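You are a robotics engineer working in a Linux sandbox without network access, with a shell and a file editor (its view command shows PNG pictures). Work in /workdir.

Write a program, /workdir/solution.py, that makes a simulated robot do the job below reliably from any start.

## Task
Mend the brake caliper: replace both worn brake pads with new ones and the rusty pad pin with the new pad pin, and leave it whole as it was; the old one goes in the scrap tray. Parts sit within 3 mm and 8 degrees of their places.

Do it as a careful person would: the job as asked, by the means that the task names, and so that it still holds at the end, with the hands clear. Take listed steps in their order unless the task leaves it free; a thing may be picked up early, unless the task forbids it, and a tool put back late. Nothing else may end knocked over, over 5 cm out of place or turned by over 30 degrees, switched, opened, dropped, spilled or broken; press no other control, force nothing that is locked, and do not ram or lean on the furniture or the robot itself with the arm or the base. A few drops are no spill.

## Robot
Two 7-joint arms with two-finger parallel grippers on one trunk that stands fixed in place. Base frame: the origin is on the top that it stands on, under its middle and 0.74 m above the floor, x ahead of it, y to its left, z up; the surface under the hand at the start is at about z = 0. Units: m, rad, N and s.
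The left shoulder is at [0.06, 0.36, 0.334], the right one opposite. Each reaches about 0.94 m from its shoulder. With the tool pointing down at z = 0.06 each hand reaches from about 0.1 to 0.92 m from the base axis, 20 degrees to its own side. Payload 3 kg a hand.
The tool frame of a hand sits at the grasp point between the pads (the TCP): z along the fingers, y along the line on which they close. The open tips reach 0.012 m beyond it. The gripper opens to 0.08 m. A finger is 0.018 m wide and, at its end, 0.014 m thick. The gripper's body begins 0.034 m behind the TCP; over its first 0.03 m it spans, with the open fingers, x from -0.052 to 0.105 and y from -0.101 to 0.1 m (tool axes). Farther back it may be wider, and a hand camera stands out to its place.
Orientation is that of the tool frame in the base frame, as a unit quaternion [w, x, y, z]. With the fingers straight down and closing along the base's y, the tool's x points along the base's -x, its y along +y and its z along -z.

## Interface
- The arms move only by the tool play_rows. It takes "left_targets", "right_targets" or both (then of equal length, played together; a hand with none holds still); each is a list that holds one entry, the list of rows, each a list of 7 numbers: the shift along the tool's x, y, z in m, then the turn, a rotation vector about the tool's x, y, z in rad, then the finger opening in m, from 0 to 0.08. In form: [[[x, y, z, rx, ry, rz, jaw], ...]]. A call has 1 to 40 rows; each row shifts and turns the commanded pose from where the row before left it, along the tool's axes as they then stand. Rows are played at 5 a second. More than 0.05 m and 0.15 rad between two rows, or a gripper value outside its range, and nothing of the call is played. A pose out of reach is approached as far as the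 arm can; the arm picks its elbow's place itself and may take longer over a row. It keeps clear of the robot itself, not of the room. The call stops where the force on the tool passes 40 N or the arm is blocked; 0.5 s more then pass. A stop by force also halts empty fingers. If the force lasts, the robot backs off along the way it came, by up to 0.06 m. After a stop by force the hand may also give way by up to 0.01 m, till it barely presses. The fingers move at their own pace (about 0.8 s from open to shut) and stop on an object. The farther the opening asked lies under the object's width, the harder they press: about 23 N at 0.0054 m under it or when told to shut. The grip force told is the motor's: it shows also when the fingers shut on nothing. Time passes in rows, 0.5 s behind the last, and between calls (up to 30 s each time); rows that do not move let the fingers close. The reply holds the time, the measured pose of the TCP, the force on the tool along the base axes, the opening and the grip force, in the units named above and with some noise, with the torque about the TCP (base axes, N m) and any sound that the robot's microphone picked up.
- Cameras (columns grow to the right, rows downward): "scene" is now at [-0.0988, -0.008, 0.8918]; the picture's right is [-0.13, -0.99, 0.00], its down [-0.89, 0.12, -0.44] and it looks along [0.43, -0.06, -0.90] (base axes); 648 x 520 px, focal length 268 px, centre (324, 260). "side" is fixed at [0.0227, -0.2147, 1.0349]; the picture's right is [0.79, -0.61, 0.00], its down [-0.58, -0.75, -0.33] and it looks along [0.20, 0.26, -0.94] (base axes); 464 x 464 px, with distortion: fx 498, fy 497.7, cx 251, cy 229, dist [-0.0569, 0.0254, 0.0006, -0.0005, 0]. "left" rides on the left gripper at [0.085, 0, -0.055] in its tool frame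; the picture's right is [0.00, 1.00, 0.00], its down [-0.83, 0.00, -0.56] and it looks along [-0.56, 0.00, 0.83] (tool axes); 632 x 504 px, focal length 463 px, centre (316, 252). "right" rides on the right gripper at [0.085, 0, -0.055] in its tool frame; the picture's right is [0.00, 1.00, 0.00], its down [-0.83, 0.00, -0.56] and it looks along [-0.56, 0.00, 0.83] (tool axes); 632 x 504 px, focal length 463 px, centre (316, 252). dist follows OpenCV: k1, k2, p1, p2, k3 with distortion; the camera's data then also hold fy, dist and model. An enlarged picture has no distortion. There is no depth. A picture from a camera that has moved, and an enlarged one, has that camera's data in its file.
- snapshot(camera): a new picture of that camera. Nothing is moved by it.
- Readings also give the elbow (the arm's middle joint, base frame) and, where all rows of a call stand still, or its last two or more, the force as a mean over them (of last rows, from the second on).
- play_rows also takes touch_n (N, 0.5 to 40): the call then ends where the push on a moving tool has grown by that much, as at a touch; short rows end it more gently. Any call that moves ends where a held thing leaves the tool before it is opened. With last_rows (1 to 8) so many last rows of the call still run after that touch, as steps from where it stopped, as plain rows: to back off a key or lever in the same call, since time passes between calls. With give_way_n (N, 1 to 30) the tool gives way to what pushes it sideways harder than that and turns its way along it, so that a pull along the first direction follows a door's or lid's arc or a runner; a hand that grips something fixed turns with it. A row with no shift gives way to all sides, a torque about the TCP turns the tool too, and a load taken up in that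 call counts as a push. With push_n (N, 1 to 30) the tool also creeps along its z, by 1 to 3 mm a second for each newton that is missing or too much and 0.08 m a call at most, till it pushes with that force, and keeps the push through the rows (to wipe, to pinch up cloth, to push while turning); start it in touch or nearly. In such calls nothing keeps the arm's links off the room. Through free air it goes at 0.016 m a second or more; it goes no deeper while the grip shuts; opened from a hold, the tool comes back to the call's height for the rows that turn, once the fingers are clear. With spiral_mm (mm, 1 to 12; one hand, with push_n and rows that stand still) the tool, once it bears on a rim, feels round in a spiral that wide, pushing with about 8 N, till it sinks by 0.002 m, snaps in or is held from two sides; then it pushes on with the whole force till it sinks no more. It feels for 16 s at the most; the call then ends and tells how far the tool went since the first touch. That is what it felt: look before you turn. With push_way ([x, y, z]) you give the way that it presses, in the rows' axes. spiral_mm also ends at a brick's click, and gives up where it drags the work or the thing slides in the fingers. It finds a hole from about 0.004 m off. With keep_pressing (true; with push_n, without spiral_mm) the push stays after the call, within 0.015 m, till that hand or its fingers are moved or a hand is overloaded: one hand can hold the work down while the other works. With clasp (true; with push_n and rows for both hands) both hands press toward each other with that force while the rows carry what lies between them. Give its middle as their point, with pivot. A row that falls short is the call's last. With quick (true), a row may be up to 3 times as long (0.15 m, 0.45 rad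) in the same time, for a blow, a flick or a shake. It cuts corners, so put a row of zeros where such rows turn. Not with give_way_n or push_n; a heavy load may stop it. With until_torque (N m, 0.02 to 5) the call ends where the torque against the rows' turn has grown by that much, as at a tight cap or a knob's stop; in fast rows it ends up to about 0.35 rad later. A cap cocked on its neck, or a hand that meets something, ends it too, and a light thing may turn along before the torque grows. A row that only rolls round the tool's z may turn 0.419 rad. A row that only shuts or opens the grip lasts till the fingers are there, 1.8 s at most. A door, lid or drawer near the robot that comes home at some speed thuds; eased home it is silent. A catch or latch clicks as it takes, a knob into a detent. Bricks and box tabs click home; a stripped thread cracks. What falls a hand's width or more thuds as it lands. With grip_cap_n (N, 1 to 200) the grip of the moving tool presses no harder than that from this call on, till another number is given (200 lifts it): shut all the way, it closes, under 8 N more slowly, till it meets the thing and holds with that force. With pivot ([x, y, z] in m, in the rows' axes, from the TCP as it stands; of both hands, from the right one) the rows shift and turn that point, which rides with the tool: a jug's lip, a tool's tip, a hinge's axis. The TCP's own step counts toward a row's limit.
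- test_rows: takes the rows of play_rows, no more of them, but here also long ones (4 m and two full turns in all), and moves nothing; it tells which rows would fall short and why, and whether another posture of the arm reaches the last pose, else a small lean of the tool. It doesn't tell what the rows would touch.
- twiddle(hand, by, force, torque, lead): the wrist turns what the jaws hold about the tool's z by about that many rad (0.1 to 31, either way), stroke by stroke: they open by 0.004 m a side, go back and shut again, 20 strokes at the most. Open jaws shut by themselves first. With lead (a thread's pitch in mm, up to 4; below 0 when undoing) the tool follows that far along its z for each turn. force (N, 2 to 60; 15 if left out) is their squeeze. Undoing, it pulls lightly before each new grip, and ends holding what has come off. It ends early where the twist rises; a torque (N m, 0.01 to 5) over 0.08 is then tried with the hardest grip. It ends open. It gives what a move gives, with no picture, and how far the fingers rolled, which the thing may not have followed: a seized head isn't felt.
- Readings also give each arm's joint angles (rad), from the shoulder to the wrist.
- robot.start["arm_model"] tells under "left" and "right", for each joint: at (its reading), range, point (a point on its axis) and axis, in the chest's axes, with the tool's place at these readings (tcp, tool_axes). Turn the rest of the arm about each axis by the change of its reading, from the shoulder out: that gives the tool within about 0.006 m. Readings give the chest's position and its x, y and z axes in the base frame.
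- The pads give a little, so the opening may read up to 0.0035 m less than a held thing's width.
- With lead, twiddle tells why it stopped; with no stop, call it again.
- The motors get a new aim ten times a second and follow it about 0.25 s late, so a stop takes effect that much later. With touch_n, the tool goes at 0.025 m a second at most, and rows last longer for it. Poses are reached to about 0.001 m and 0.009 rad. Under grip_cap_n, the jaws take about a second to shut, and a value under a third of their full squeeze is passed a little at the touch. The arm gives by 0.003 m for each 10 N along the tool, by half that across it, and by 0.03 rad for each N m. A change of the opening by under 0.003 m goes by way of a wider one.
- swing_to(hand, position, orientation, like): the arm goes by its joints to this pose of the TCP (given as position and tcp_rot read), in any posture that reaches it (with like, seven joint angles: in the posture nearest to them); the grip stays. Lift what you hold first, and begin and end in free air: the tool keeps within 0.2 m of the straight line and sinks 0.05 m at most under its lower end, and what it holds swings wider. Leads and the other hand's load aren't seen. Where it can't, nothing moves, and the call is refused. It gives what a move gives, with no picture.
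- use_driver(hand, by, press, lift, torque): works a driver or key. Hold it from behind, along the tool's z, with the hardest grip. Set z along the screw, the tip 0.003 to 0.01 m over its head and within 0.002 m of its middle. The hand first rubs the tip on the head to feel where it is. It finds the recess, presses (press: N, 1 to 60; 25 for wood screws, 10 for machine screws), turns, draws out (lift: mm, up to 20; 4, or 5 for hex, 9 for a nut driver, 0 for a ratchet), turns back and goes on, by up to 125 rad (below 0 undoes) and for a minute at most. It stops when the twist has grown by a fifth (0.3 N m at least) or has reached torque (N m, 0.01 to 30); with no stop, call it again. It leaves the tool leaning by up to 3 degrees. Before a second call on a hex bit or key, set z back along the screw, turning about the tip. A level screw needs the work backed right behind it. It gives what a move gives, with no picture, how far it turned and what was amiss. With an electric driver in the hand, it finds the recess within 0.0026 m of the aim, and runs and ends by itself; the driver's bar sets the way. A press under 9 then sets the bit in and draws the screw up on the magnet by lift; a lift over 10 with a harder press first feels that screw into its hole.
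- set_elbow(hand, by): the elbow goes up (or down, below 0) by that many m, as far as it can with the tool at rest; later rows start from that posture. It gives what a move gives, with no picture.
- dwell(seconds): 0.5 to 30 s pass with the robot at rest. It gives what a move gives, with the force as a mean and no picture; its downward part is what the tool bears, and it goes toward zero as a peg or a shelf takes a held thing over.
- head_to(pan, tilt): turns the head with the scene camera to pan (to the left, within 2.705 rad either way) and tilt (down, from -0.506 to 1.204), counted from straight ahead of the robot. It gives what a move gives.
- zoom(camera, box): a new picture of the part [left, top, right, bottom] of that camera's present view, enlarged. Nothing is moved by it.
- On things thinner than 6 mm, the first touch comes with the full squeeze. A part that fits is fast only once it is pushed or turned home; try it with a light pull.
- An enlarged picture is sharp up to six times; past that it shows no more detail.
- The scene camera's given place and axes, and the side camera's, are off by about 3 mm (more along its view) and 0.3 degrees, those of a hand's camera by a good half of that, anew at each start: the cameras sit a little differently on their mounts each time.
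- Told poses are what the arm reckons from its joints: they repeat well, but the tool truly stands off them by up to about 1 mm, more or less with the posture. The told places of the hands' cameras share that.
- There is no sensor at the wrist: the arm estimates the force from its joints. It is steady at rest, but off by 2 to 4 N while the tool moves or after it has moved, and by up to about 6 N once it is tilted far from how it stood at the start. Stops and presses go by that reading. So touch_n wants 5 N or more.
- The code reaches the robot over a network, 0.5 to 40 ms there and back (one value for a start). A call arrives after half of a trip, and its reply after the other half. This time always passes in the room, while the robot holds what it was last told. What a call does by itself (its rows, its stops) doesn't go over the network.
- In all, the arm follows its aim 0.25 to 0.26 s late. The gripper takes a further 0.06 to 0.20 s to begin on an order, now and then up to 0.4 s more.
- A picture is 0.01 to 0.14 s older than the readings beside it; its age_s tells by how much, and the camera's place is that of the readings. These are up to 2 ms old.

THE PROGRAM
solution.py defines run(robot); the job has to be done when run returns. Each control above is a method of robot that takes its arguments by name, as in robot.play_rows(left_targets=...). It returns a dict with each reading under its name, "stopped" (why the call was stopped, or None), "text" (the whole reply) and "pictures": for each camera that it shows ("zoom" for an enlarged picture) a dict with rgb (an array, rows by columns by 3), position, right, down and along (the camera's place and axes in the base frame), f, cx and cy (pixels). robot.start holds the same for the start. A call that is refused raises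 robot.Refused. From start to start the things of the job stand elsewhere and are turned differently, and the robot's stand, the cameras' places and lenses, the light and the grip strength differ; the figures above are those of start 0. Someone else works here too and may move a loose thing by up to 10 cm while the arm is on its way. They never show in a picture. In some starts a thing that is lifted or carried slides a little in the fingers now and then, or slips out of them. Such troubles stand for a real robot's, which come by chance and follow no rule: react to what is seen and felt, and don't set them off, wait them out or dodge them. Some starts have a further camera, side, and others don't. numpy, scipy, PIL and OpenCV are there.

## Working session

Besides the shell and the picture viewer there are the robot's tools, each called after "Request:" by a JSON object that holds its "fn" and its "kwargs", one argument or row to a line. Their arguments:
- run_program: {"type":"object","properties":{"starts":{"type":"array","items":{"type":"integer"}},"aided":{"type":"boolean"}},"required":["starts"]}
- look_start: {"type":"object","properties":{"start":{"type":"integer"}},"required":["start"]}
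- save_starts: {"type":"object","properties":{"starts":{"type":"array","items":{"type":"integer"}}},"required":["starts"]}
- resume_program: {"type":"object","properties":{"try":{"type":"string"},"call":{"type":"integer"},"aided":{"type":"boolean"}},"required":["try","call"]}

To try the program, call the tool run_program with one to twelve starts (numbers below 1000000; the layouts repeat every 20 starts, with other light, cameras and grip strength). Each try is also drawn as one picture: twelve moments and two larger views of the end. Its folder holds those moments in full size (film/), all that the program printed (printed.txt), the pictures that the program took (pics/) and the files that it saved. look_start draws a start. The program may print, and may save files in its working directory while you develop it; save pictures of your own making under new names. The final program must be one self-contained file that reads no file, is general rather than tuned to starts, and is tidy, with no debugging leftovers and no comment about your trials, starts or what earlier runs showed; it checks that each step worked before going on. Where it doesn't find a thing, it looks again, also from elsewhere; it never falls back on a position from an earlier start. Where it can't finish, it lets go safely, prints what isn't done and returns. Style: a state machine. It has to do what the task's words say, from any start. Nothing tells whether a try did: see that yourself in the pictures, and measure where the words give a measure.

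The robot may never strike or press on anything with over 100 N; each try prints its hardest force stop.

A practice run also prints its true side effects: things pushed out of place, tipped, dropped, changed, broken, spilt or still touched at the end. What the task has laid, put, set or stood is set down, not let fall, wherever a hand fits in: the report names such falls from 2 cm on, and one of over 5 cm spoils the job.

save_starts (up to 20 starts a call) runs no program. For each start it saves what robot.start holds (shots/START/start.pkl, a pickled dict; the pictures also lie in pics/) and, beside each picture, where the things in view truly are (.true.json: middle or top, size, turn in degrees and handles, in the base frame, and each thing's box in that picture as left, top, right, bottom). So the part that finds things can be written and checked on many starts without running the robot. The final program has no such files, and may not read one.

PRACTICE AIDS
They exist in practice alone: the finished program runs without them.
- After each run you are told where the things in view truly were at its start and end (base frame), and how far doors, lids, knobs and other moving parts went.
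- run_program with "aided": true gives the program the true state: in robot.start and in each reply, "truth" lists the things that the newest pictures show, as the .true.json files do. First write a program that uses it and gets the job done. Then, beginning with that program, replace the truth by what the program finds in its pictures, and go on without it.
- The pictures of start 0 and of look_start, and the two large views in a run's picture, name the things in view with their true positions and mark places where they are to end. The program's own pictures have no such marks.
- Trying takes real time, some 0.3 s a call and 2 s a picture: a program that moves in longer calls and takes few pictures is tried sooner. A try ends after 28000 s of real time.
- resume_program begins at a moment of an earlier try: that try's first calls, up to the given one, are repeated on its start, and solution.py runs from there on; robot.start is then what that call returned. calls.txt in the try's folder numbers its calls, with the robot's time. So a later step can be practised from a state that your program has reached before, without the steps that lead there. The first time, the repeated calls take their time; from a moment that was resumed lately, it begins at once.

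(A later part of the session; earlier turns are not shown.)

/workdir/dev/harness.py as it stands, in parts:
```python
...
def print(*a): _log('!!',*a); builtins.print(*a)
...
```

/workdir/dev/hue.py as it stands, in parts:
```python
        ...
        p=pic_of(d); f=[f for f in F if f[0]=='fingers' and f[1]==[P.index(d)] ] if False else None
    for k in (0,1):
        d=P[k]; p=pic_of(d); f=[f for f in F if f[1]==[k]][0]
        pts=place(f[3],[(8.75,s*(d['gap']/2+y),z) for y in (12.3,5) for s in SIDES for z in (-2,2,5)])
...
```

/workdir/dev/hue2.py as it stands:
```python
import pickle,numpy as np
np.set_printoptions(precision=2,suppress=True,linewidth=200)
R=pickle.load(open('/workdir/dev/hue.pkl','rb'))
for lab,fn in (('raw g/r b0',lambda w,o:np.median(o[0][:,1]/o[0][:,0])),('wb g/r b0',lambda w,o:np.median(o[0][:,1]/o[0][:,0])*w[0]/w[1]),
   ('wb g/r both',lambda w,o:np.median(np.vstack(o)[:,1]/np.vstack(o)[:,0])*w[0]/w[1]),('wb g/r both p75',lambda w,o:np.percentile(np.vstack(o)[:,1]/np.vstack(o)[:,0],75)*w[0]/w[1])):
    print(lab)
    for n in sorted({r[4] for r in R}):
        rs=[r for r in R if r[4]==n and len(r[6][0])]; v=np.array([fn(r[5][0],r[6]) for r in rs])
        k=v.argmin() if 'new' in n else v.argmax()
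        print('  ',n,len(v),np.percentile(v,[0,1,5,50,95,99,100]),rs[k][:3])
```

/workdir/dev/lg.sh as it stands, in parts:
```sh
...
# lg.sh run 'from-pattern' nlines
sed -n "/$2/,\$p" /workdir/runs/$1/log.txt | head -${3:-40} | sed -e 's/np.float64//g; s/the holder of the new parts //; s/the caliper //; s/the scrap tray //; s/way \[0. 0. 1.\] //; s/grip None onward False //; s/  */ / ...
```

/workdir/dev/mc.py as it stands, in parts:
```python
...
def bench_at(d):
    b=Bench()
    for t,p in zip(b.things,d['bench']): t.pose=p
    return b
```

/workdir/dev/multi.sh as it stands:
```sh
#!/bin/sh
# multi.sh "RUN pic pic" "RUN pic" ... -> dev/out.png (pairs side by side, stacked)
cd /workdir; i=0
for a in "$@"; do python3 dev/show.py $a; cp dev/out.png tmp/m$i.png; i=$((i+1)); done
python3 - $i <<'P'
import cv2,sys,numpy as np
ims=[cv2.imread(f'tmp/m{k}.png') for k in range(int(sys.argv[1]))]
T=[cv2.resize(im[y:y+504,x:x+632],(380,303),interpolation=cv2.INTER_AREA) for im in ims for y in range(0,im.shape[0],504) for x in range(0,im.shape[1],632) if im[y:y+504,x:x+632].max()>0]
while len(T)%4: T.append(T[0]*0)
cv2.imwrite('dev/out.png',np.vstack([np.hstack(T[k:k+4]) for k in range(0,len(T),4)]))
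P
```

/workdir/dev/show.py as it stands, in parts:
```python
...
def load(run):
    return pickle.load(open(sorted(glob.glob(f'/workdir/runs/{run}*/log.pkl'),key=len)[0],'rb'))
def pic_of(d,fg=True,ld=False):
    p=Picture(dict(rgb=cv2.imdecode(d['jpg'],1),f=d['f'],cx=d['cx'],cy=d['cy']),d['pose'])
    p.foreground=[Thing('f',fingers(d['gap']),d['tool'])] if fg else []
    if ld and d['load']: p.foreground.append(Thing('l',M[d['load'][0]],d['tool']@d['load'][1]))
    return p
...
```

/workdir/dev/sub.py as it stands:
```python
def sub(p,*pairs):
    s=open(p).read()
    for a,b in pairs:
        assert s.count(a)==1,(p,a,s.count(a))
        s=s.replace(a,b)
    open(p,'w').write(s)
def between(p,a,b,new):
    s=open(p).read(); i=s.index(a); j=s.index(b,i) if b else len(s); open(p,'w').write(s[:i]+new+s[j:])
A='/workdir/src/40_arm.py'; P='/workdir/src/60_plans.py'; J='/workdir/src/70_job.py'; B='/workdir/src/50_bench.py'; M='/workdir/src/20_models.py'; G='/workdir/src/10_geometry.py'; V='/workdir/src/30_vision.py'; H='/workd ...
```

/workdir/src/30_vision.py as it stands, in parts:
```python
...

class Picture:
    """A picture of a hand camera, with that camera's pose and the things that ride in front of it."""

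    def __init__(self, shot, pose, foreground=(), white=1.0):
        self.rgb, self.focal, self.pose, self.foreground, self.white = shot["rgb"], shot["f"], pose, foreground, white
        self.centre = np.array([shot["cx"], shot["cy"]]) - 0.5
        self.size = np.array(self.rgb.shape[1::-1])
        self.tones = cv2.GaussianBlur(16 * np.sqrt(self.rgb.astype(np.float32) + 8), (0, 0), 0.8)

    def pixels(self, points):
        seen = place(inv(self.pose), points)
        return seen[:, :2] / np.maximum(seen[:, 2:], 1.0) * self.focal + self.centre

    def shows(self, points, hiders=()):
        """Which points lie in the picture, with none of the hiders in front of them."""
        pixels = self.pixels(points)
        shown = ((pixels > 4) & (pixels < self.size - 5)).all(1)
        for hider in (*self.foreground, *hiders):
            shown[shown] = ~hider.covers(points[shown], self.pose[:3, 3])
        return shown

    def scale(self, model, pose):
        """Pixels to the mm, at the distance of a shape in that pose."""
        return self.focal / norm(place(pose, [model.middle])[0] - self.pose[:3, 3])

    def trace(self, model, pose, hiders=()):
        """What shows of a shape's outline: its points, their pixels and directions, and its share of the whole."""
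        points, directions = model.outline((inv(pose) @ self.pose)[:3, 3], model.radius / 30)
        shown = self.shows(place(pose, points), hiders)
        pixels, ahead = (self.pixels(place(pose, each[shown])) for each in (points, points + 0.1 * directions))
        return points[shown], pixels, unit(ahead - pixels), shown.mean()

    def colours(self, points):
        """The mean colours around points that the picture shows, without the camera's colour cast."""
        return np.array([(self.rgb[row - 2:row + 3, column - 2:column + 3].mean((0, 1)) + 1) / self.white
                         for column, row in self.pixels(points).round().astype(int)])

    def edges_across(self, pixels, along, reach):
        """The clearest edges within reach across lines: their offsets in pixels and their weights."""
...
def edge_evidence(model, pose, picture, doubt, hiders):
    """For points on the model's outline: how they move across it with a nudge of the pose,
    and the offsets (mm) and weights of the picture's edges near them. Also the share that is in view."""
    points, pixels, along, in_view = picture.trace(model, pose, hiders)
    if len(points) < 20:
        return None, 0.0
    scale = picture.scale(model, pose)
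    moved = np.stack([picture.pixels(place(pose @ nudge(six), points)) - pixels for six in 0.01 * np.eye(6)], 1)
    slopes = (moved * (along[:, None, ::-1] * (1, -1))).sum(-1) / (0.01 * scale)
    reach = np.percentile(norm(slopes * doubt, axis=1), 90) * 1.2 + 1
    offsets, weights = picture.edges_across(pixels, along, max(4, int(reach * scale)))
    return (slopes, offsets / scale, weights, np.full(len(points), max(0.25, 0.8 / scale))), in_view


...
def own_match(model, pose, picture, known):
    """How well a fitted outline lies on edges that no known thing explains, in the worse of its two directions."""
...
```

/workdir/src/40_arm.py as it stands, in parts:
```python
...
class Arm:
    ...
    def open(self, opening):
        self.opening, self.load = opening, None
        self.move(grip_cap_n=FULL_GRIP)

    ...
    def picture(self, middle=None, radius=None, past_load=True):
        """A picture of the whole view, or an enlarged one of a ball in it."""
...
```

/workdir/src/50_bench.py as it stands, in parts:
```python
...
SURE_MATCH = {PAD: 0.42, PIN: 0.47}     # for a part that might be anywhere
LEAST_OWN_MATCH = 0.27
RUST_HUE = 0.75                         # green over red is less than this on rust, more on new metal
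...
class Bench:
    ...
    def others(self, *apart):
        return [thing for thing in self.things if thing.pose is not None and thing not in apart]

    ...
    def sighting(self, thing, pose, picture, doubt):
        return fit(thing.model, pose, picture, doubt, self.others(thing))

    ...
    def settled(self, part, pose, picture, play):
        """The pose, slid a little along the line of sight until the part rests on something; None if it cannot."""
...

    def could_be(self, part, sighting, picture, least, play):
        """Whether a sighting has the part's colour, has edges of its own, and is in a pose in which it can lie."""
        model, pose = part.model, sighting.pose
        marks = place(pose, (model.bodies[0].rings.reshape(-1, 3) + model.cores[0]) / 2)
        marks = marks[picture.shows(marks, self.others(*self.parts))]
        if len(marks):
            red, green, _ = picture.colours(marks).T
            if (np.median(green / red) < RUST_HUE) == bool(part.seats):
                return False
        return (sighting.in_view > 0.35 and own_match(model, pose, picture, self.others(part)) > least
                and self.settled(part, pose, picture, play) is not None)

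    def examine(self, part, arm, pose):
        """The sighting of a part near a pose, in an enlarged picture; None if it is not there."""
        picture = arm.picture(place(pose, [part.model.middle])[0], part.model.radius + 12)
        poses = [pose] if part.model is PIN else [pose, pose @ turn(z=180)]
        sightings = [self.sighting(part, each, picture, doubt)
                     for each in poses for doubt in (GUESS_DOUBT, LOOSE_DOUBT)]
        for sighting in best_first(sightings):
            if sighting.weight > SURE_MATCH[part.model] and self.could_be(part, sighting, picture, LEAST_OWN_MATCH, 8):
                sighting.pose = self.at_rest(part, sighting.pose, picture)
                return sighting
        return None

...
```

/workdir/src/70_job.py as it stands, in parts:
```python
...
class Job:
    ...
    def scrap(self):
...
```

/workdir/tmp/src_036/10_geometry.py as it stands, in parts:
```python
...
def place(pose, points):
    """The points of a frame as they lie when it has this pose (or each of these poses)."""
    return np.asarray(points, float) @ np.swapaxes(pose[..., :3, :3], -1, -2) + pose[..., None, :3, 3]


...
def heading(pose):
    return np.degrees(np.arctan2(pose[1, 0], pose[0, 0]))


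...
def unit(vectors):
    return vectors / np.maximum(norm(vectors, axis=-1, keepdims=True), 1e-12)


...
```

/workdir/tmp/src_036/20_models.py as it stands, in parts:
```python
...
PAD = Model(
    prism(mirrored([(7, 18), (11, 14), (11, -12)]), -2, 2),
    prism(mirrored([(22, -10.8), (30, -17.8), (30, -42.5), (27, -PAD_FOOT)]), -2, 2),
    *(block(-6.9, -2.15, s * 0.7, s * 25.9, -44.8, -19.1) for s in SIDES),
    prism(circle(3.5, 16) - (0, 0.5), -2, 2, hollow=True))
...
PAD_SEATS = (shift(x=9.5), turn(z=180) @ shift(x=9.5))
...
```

```bash
cd /workdir; cat > dev/ev.sh <<'E'
#!/bin/sh
# ev.sh RUN [n]: the events of a run
grep -E "DROP|!!|find_part|SET_ASIDE|Error" /workdir/runs/$1/log.txt | sed -e 's/np.float64//g; s/  */ /g; s/ d \[[^]]*\]//; s/the //g; s/find_part //; s/-> //' | cut -c1-170 | head -${2:-30}
E
chmod +x dev/ev.sh; dev/ev.sh 037_start7 14; echo; dev/ev.sh 037_start8; echo;  dev/ev.sh 037_start2; grep -B4 -A1 "forearm on" runs/037_start7/log.txt | sed -e 's/np.float64//g; s/  */ /g' | cut -c1-220 | head -7
```

```text
 DROP at [ 267.7 -158.6 300.1] 0.0
!! SCRAP, rusty pin: it slipped out of fingers
 rusty pin true [[251, -241, 17]] PIN True w 0.78 m 0.78 v 1.00 pic [23] at [ 236.9 -243.9 10.2] cpu 1.8
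 rusty pin true [[274, 97, 9]] PIN True w 0.72 m 0.72 v 1.00 pic [39] at [291.6 97.1 9.7] cpu 1.9
 DROP at [287.3 -85.5 264.3] 0.0
!! FIT_PAD, first new pad: it slipped out of fingers
 first new pad true [[287, -83, 168], [333, -217, 44]] PAD False w 0.65 m 0.68 v 0.76 pic [75] at [287.4 -81.8 182.7] cpu 7.2
 first new pad true [[287, -83, 168], [333, -217, 44]] PAD False w 0.68 m 0.70 v 0.75 pic [86] at [287.5 -81.3 182.6] cpu 7.4
 first new pad true [[287, -83, 168], [333, -217, 44]] PAD True w 0.55 m 0.61 v 0.52 pic [95] at [ 335.3 -220.1 60. ] cpu 5.5
!! FIT_PAD, first new pad: it caught on its way into caliper
[396s call 338] SET_ASIDE first new pad
!! SET_ASIDE, first new pad: it has slid in fingers
[423s call 355] SET_ASIDE first new pad
!! SET_ASIDE, first new pad: something is in way where it was to lie

 DROP at [316.9 177.5 299.7] 0.0
!! SCRAP, rusty pin: it slipped out of fingers
 rusty pin true [[313, 180, 9]] PIN True w 0.62 m 0.62 v 1.00 pic [24] at [329. 181.6 8.2] cpu 2.1
 DROP at [265.9 -11. 232.1] 0.0
!! FIT_PIN, new pin: it slipped out of fingers
 new pin true [[236, 55, 10]] PIN False w 0.33 m 0.33 v 0.94 pic [75] at [296.9 51.2 192. ] cpu 7.3
 new pin true [[236, 55, 10]] PIN False w 0.56 m 0.56 v 0.97 pic [89] at [284.6 51.5 201. ] cpu 7.9
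 new pin true [[236, 55, 10]] PIN False w 0.36 m 0.36 v 1.00 pic [106] at [250.4 74.1 222.9] cpu 7.7
 new pin true [[236, 55, 10]] PIN True w 0.50 m 0.51 v 0.85 pic [128] at [246.8 43. 12.1] cpu 8.1
!! APPROACH, new pin: no hand has room for it
 new pin true [[236, 55, 10]] PIN False w 0.26 m 0.26 v 1.00 pic [144] at [280.3 22.9 199.8] cpu 7.5
 new pin true [[236, 55, 10]] PIN False w 0.47 m 0.47 v 1.00 pic [152] at [291.5 -11.9 200.3] cpu 7.5
 new pin true [[236, 55, 10]] PIN False w 0.48 m 0.48 v 1.00 pic [169] at [244.9 38.6 195.7] cpu 7.7
 new pin true [[236, 55, 10]] PIN True w 0.52 m 0.53 v 0.91 pic [189] at [246.8 44.6 8.9] cpu 9.1
!! APPROACH, new pin: no hand has room for it
 new pin true [[236, 55, 10]] PIN False w 0.30 m 0.30 v 1.00 pic [207] at [279.5 23.6 198.2] cpu 8.1
 new pin true [[236, 55, 10]] PIN False w 0.39 m 0.39 v 1.00 pic [218] at [320.3 48.9 194.3] cpu 7.7
 new pin true [[236, 55, 10]] PIN False w 0.51 m 0.52 v 0.89 pic [235] at [294.5 65. 198.6] cpu 9.0
 new pin true [[236, 55, 10]] PIN False w 0.57 m 0.58 v 0.95 pic [249] at [275.8 53.9 200. ] cpu 9.0
 new pin true [[236, 55, 10]] PIN False w 0.18 m 0.18 v 1.00 pic [269] at [263.8 46.5 215.2] cpu 8.9
 new pin true [[236, 55, 10]] PIN False w 0.49 m 0.49 v 1.00 pic [281] at [328.4 -16.4 200.2] cpu 7.3
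 new pin true [[236, 55, 10]] PIN False w 0.32 m 0.32 v 1.00 pic [291] at [326.1 103.3 223.2] cpu 5.3
 new pin true [[236, 55, 10]] PIN False w 0.42 m 0.46 v 0.58 pic [313] at [223.9 79.6 195.4] cpu 7.0
 new pin true [[236, 55, 10]] PIN False w 0.23 m 0.23 v 0.98 pic [338] at [175.7 -26.2 60.1] cpu 6.5
 new pin true [[236, 55, 10]] PIN False w 0.30 m 0.37 v 0.37 pic [360] at [250.5 -13.4 197. ] cpu 7.3
 new pin true [[236, 55, 10]] PIN False w 0.22 m 0.23 v 0.94 pic [374] at [362.2 33.5 198.8] cpu 7.4
!! SEARCH: new pin is nowhere to be seen
!! Not done: new pin is not in its seat.

 DROP at [263.3 -77.7 243.8] 0.0
!! DRAW_OUT, rusty pin: it slipped out of fingers
 rusty pin true [[287, -9, 11]] PIN False w 0.36 m 0.36 v 1.00 pic [25] at [354.4 90.3 194.9] cpu 5.9
 rusty pin true [[287, -9, 11]] PIN False w 0.40 m 0.40 v 0.97 pic [33] at [357.4 69.5 194.9] cpu 6.5
 rusty pin true [[287, -9, 11]] PIN False w 0.34 m 0.34 v 1.00 pic [40] at [272.7 24.8 198.6] cpu 5.7
 rusty pin true [[287, -9, 11]] PIN False w 0.28 m 0.28 v 1.00 pic [53] at [247.5 8.2 196.6] cpu 6.6
 rusty pin true [[287, -9, 11]] PIN True w 0.60 m 0.63 v 0.74 pic [63] at [302.4 -9.2 9.7] cpu 6.1
!! APPROACH, rusty pin: no hand has room for it
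 rusty pin true [[287, -9, 11]] PIN False w 0.43 m 0.44 v 0.85 pic [73] at [287. 12.3 198.3] cpu 5.4
 rusty pin true [[287, -9, 11]] PIN False w 0.38 m 0.38 v 0.96 pic [79] at [300.7 11.5 193.7] cpu 5.4
 rusty pin true [[287, -9, 11]] PIN False w 0.46 m 0.46 v 1.00 pic [85] at [283.3 38.9 222.6] cpu 5.3
 rusty pin true [[287, -9, 11]] PIN False w 0.36 m 0.36 v 0.99 pic [91] at [284.2 8.9 199.2] cpu 5.9
 rusty pin true [[287, -9, 11]] PIN True w 0.62 m 0.64 v 0.76 pic [102] at [301.8 -10.2 9.6] cpu 6.5
!! APPROACH, rusty pin: no hand has room for it
 rusty pin true [[287, -9, 11]] PIN False w 0.45 m 0.46 v 0.84 pic [112] at [285.6 12.7 198.7] cpu 5.4
 rusty pin true [[287, -9, 11]] PIN False w 0.42 m 0.42 v 1.00 pic [118] at [294.8 -69.4 196.5] cpu 5.3
 rusty pin true [[287, -9, 11]] PIN False w 0.41 m 0.41 v 1.00 pic [126] at [282.6 39.1 222.2] cpu 5.7
 rusty pin true [[287, -9, 11]] PIN False w 0.34 m 0.34 v 1.00 pic [133] at [249.3 20.3 195.8] cpu 5.5
 rusty pin true [[287, -9, 11]] PIN True w 0.60 m 0.62 v 0.82 pic [144] at [301.5 -9. 9.9] cpu 6.2
!! APPROACH, rusty pin: no hand has room for it
 rusty pin true [[287, -9, 11]] PIN False w 0.41 m 0.41 v 0.99 pic [155] at [296. 0.9 197.5] cpu 5.3
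 rusty pin true [[287, -9, 11]] PIN False w 0.40 m 0.40 v 0.96 pic [162] at [289.4 6.7 195.2] cpu 5.0
 rusty pin true [[287, -9, 11]] PIN False w 0.42 m 0.42 v 1.00 pic [168] at [290.1 37.7 223.3] cpu 4.9
 rusty pin true [[287, -9, 11]] PIN False w 0.34 m 0.34 v 1.00 pic [176] at [249.2 20.6 195.1] cpu 5.3
 rusty pin true [[287, -9, 11]] PIN True w 0.60 m 0.62 v 0.77 pic [187] at [301.6 -9.8 9.9] cpu 6.4
!! APPROACH, rusty pin: no hand has room for it
 rusty pin true [[287, -9, 11]] PIN False w 0.40 m 0.40 v 0.99 pic [197] at [295.9 1. 197.6] cpu 5.3
 rusty pin true [[287, -9, 11]] PIN False w 0.42 m 0.43 v 0.88 pic [203] at [290. 5.5 196. ] cpu 5.2
 rusty pin true [[287, -9, 11]] PIN False w 0.39 m 0.39 v 1.00 pic [210] at [282.6 39. 222.6] cpu 5.3
 rusty pin true [[287, -9, 11]] PIN False w 0.33 m 0.33 v 1.00 pic [217] at [249.2 20.1 195.2] cpu 5.2
 plan left cost 2.3+0.0 at [374.2 88.7 341.6] head 180 slant 10 roll 82 strain 0.0 route 0.3 step 0 grip None onward False tests 1 cpu 0.1
 find_part the first new pad true [[287, -84, 168], [450, 90, 5]] PAD -> True w 0.60 m 0.60 v 1.00 pic [143] d [ 0. 2.9 -0.3 0.3 0.2 -0.9] at [439.7 97.1 7.2] cpu 3.6
[601s call 483] APPROACH the first new pad
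 plan left cost 10.0+3.9 at [433.4 100.7 15.8] head -29 slant 30 roll 24 strain 0.0 route 0.3 step 0 grip (22.0, (1.05), True) onward True tests 1 cpu 2.5
 l 613.4 {} p [433.7 102.5 121.6] F [ 2. -1.7 1.3] gap 35.9 0.0 ['the left forearm leant on something, up to 86 N', 'stopped in row 11 (left hand): the arm was blocked (forearm on something outside); the commanded pose i
 l 615.9 {} p [433.5 101.1 300.5] F [ 1.3 -1.1 0.4] gap 35.9 0.0 ['the left forearm leant on something, up to 15 N']
!! APPROACH, the first new pad: the left arm was stopped: stopped in row 11 (left hand): the arm was blocked (forearm on something outside); the commanded pose is now the measured one
```

```bash
cd /workdir && cat > dev/a.py <<'E'
exec(open('/workdir/dev/mc.py').read())
P,F=load('037_start7')
for i in (75,86,95):
    d=P[i]; b=bench_at(d); p=pic_of(d); p.white=d['white']; part=b.parts[3]
    for f in sorted([f for f in F if f[1]==[i]],key=lambda f:-f[6])[:3]:
        pose=f[3]; marks=place(pose,(PAD.bodies[0].rings.reshape(-1,3)+PAD.cores[0])/2); c=p.colours(marks)
        print(i,np.array(f[4:7]),six(b.caliper.pose@PAD_SEATS[1],pose).round(1),'hue',np.median(c[:,1]/c[:,0]).round(2),'own',round(own_match(PAD,pose,p,b.others(part)),2),'settled',b.settled(part,pose,p,8) is not None)
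print(six(b.parts[4].pose,pose))
print([None if t.pose is None else (t.pose[:3,3].round(),round(heading(t.pose))) for t in b.obstacles])
E
python3 dev/a.py 2>&1 | grep -v -i warn; grep -h "hunt_fixture the wire" runs/03[4-7]*/log.txt | sed -e 's/  */ /g; s/ d \[[^]]*\]//; s/.*RACK//' | awk '{printf "%s %s %s %s %s %s %s| ", $2,$4,$8,$12,$13,$14,$15} END{print ""}'; dev/multi.sh "037_start7 75 95 6 7"
```

```text
75 [0.68 0.76 0.65] [  -0.9    0.7    0.4    1.2    0.8 -179.7] hue 0.71 own 0.61 settled True
75 [0.62 0.64 0.58] [-0.9  0.8  0.3  0.5 -0.7  0.2] hue 0.71 own 0.6 settled True
75 [0.32 0.8  0.31] [-5.  -0.1 10.5  2.1 -9.9  0.8] hue 0.7 own 0.26 settled True
86 [0.7  0.75 0.68] [  -0.4    0.7    0.3    1.2    0.8 -179.7] hue 0.71 own 0.6 settled True
86 [0.7  0.76 0.68] [  -0.5    0.7    0.5    1.3    0.8 -179.7] hue 0.71 own 0.6 settled True
86 [0.64 0.64 0.6 ] [-0.4  0.7  0.3  0.5 -0.7  0.2] hue 0.71 own 0.61 settled True
95 [0.61 0.52 0.55] [-122.2  -81.2 -122.3   -1.     0.  -138.9] hue 0.92 own 0.56 settled False
95 [0.59 0.56 0.53] [-121.5  -81.  -120.5   -1.3    0.1 -139. ] hue 0.92 own 0.53 settled False
95 [0.55 0.65 0.52] [-122.3  -81.3 -122.6   -0.     0.9   41.1] hue 0.92 own 0.46 settled True
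[  1.92   1.59   0.65  -1.25   0.45 179.97]
[(array([ 491., -185.,    5.]), -91), (array([562., 198.,   2.]), -90)]
True 0.62 0.93 [493.4 287.8 -1.3] cpu| True 0.68 1.00 [543.1 234.7 -3.7] cpu| True 0.68 1.00 [488.9 233.6 -4.3] cpu| True 0.65 0.95 [491. 283.5 -4.1] cpu| True 0.67 0.97 [542.7 286.9 -1.9] cpu| True 0.64 0.80 [493.2 336.2 -3.5] cpu| True 0.68 1.00 [543.2 234.7 -2.6] cpu| True 0.64 0.94 [492.2 284.4 -2.7] cpu| True 0.72 1.00 [542.6 180. -1.7] cpu| True 0.71 0.84 [545.6 335.7 -3. ]| True 0.72 1.00 [543.1 186. -0.9] cpu| True 0.65 1.00 [561.4 197.9 2.4] cpu| True 0.70 0.80 [542.8 336.3 -4. ]| True 0.71 0.84 [542.3 332.3 -3.4] cpu| True 0.68 0.95 [542.1 287.3 -2.1] cpu| True 0.65 1.00 [562.1 197.8 2.3] cpu| True 0.70 0.80 [543.4 336.2 -3.9] cpu| True 0.70 0.85 [541.2 332.8 -3.3] cpu| 
```

View /workdir/dev/out.png

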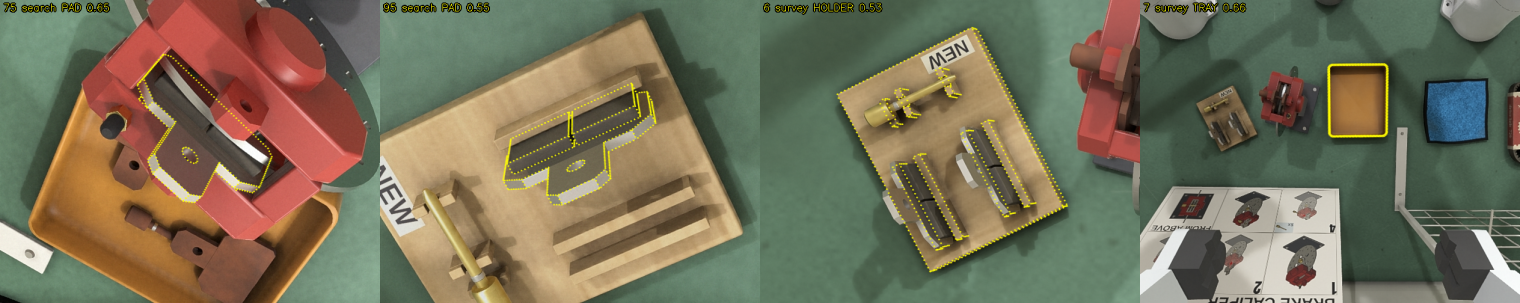

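```bash
cd /workdir/dev && python3 - <<'E'
from sub import *
between(B,"    def could_be(self","    def examine(",'''    def could_be(self, part, sighting, picture, least, play):
        """Whether a sighting is not that of another part, has edges of its own, and is in a pose in which it can lie."""
        model, pose = part.model, sighting.pose
        twins = [other.pose for other in self.others(part) if other.model is model]
        here, *others = (picture.pixels(place(each, model.cores[:2])) for each in (pose, *twins))
        return (sighting.in_view > 0.35
                and all(norm(here - there, axis=1).max() > 7 * picture.scale(model, pose) for there in others)
                and own_match(model, pose, picture, self.others(part)) > least
                and self.settled(part, pose, picture, play) is not None)

    def colour_fits(self, part, pose, picture):
        """Whether the tab or head is rusty just if the part is scrap. Its top is judged: the rest mirrors the bench."""
        body = part.model.bodies[0]
        top = body.planes[np.argmax(body.planes[:, :3] @ (pose[2, :3] + unit((inv(pose) @ picture.pose)[:3, 3])))]
        corners = body.rings[np.abs(body.rings @ top[:3] + top[3]) < 0.01]
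        marks = place(pose, (corners + 2 * corners.mean(0)) / 3)
        hues = [green / red for red, green, _ in picture.colours(marks[picture.shows(marks, self.others(part))])]
        return not hues or (np.median(hues) > RUST_HUE) == bool(part.seats)

''')
sub(B,('''            if sighting.weight > SURE_MATCH[part.model] and self.could_be(part, sighting, picture, LEAST_OWN_MATCH, 8):
''','''            if (sighting.weight > SURE_MATCH[part.model] and self.colour_fits(part, sighting.pose, picture)
                    and self.could_be(part, sighting, picture, LEAST_OWN_MATCH, 8)):
'''),
('''"""Whether a sighting is not that of another part, has edges of its own, and is in a pose in which it can lie."""''','''"""Whether a sighting is of no other part, has edges of its own, and is in a pose in which it can lie."""'''))
sub(V,("unit(ahead - pixels), shown.mean()","unit(ahead - pixels), shown.sum() / max(len(shown), 1)"),
('''picture.scale(model, pose)
    offsets, weights = picture.edges_across(pixels, along, 4)''','''picture.scale(model, pose)
    if len(pixels) < FEWEST_POINTS:
        return 0.0
    offsets, weights = picture.edges_across(pixels, along, 4)'''),
("    if len(points) < 20:","    if len(points) < FEWEST_POINTS:"),
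("class Picture:","FEWEST_POINTS = 20      # of an outline in view, to judge it by\n\n\nclass Picture:"))
s=open('hue.py').read()
s=s.replace('''        for k in (0,1):
            marks=place(f[3],(m.bodies[k].rings.reshape(-1,3)+m.cores[k])/2); marks''','''        if p.scale(m,f[3])<3.5: continue
        for k in (0,1):
            body=m.bodies[0]; pose=f[3]; top = body.planes[np.argmax(body.planes[:, :3] @ (pose[2, :3] + unit((inv(pose) @ p.pose)[:3, 3])))]
            corners = body.rings[np.abs(body.rings @ top[:3] + top[3]) < 0.01]
            marks=place(pose, (corners + 2 * corners.mean(0)) / 3); marks''').replace("03[0-6]","03[0-7]")
open('hue.py','w').write(s)
E
cd ..; python3 dev/hue.py >/dev/null; python3 dev/hue2.py | sed -n 6,10p; sed -n '484,490p' runs/037_start7/calls.txt | cut -c1-300; ls runs/037_start7/film
```

```text
wb g/r b0
   new brake pad 407 [0.91 0.93 0.94 0.95 0.97 1.07 1.16] ('031_start15', 46, 'approach')
   new pad pin 149 [0.86 0.86 0.86 0.88 0.93 0.97 1.08] ('037_start9', 140, 'draw_out')
   rusty pad pin 125 [0.63 0.64 0.64 0.67 0.7  0.7  0.71] ('030_start12', 19, 'draw_out')
   worn brake pad 328 [0.63 0.64 0.65 0.69 0.74 0.74 0.75] ('030_start12', 35, 'draw_out')
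484 599.9 s play_rows
485 600.6 s play_rows
486 601.3 s play_rows
487 601.4 s zoom
488 604.0 s test_rows
489 610.6 s play_rows
490 613.4 s play_rows
00_0s.png
01_41s.png
02_79s.png
03_118s.png
04_167s.png
05_238s.png
06_303s.png
07_436s.png
08_611s.png
09_759s.png
10_888s.png
11_1011s.png
```

```bash
cd /workdir; ls; ls dev; wc -l src/*.py; ls runs 2>/dev/null | tail -20
```

```text
dev
exp
pics
runs
shots
solution.py
src
start0
tmp
tools
a.py
aside.py
common.py
cross.pkl
cross.py
ev.sh
harness.py
hue.pkl
hue.py
hue2.py
hunteval.py
huntset.py
lg.sh
loadeval.py
mc.py
mk.sh
multi.sh
o1.png
out.png
out1.png
ov.pkl
pinfit.py
pinfit2.py
roll.py
show.py
sub.py
t1.py
t2.py
t3.py
t4.py
t5.py
t6.py
t7.py
unused.py
wedge.pkl
wedge.py
wedge2.py
x_drop.py
x_exp.py
x_kin.py
x_park.py
x_pinshots.py
x_up.py
  250 src/10_geometry.py
  205 src/20_models.py
  213 src/30_vision.py
  291 src/40_arm.py
  243 src/50_bench.py
  270 src/60_plans.py
  432 src/70_job.py
 1904 total
032_start16
033_start15
034_start15
034_start16
035_start0
035_start18
035_start2
035_start3
035_start4
035_start5
036_start1
036_start11
036_start6
036_start7
036_start8
036_start9
037_start2
037_start7
037_start8
037_start9
```

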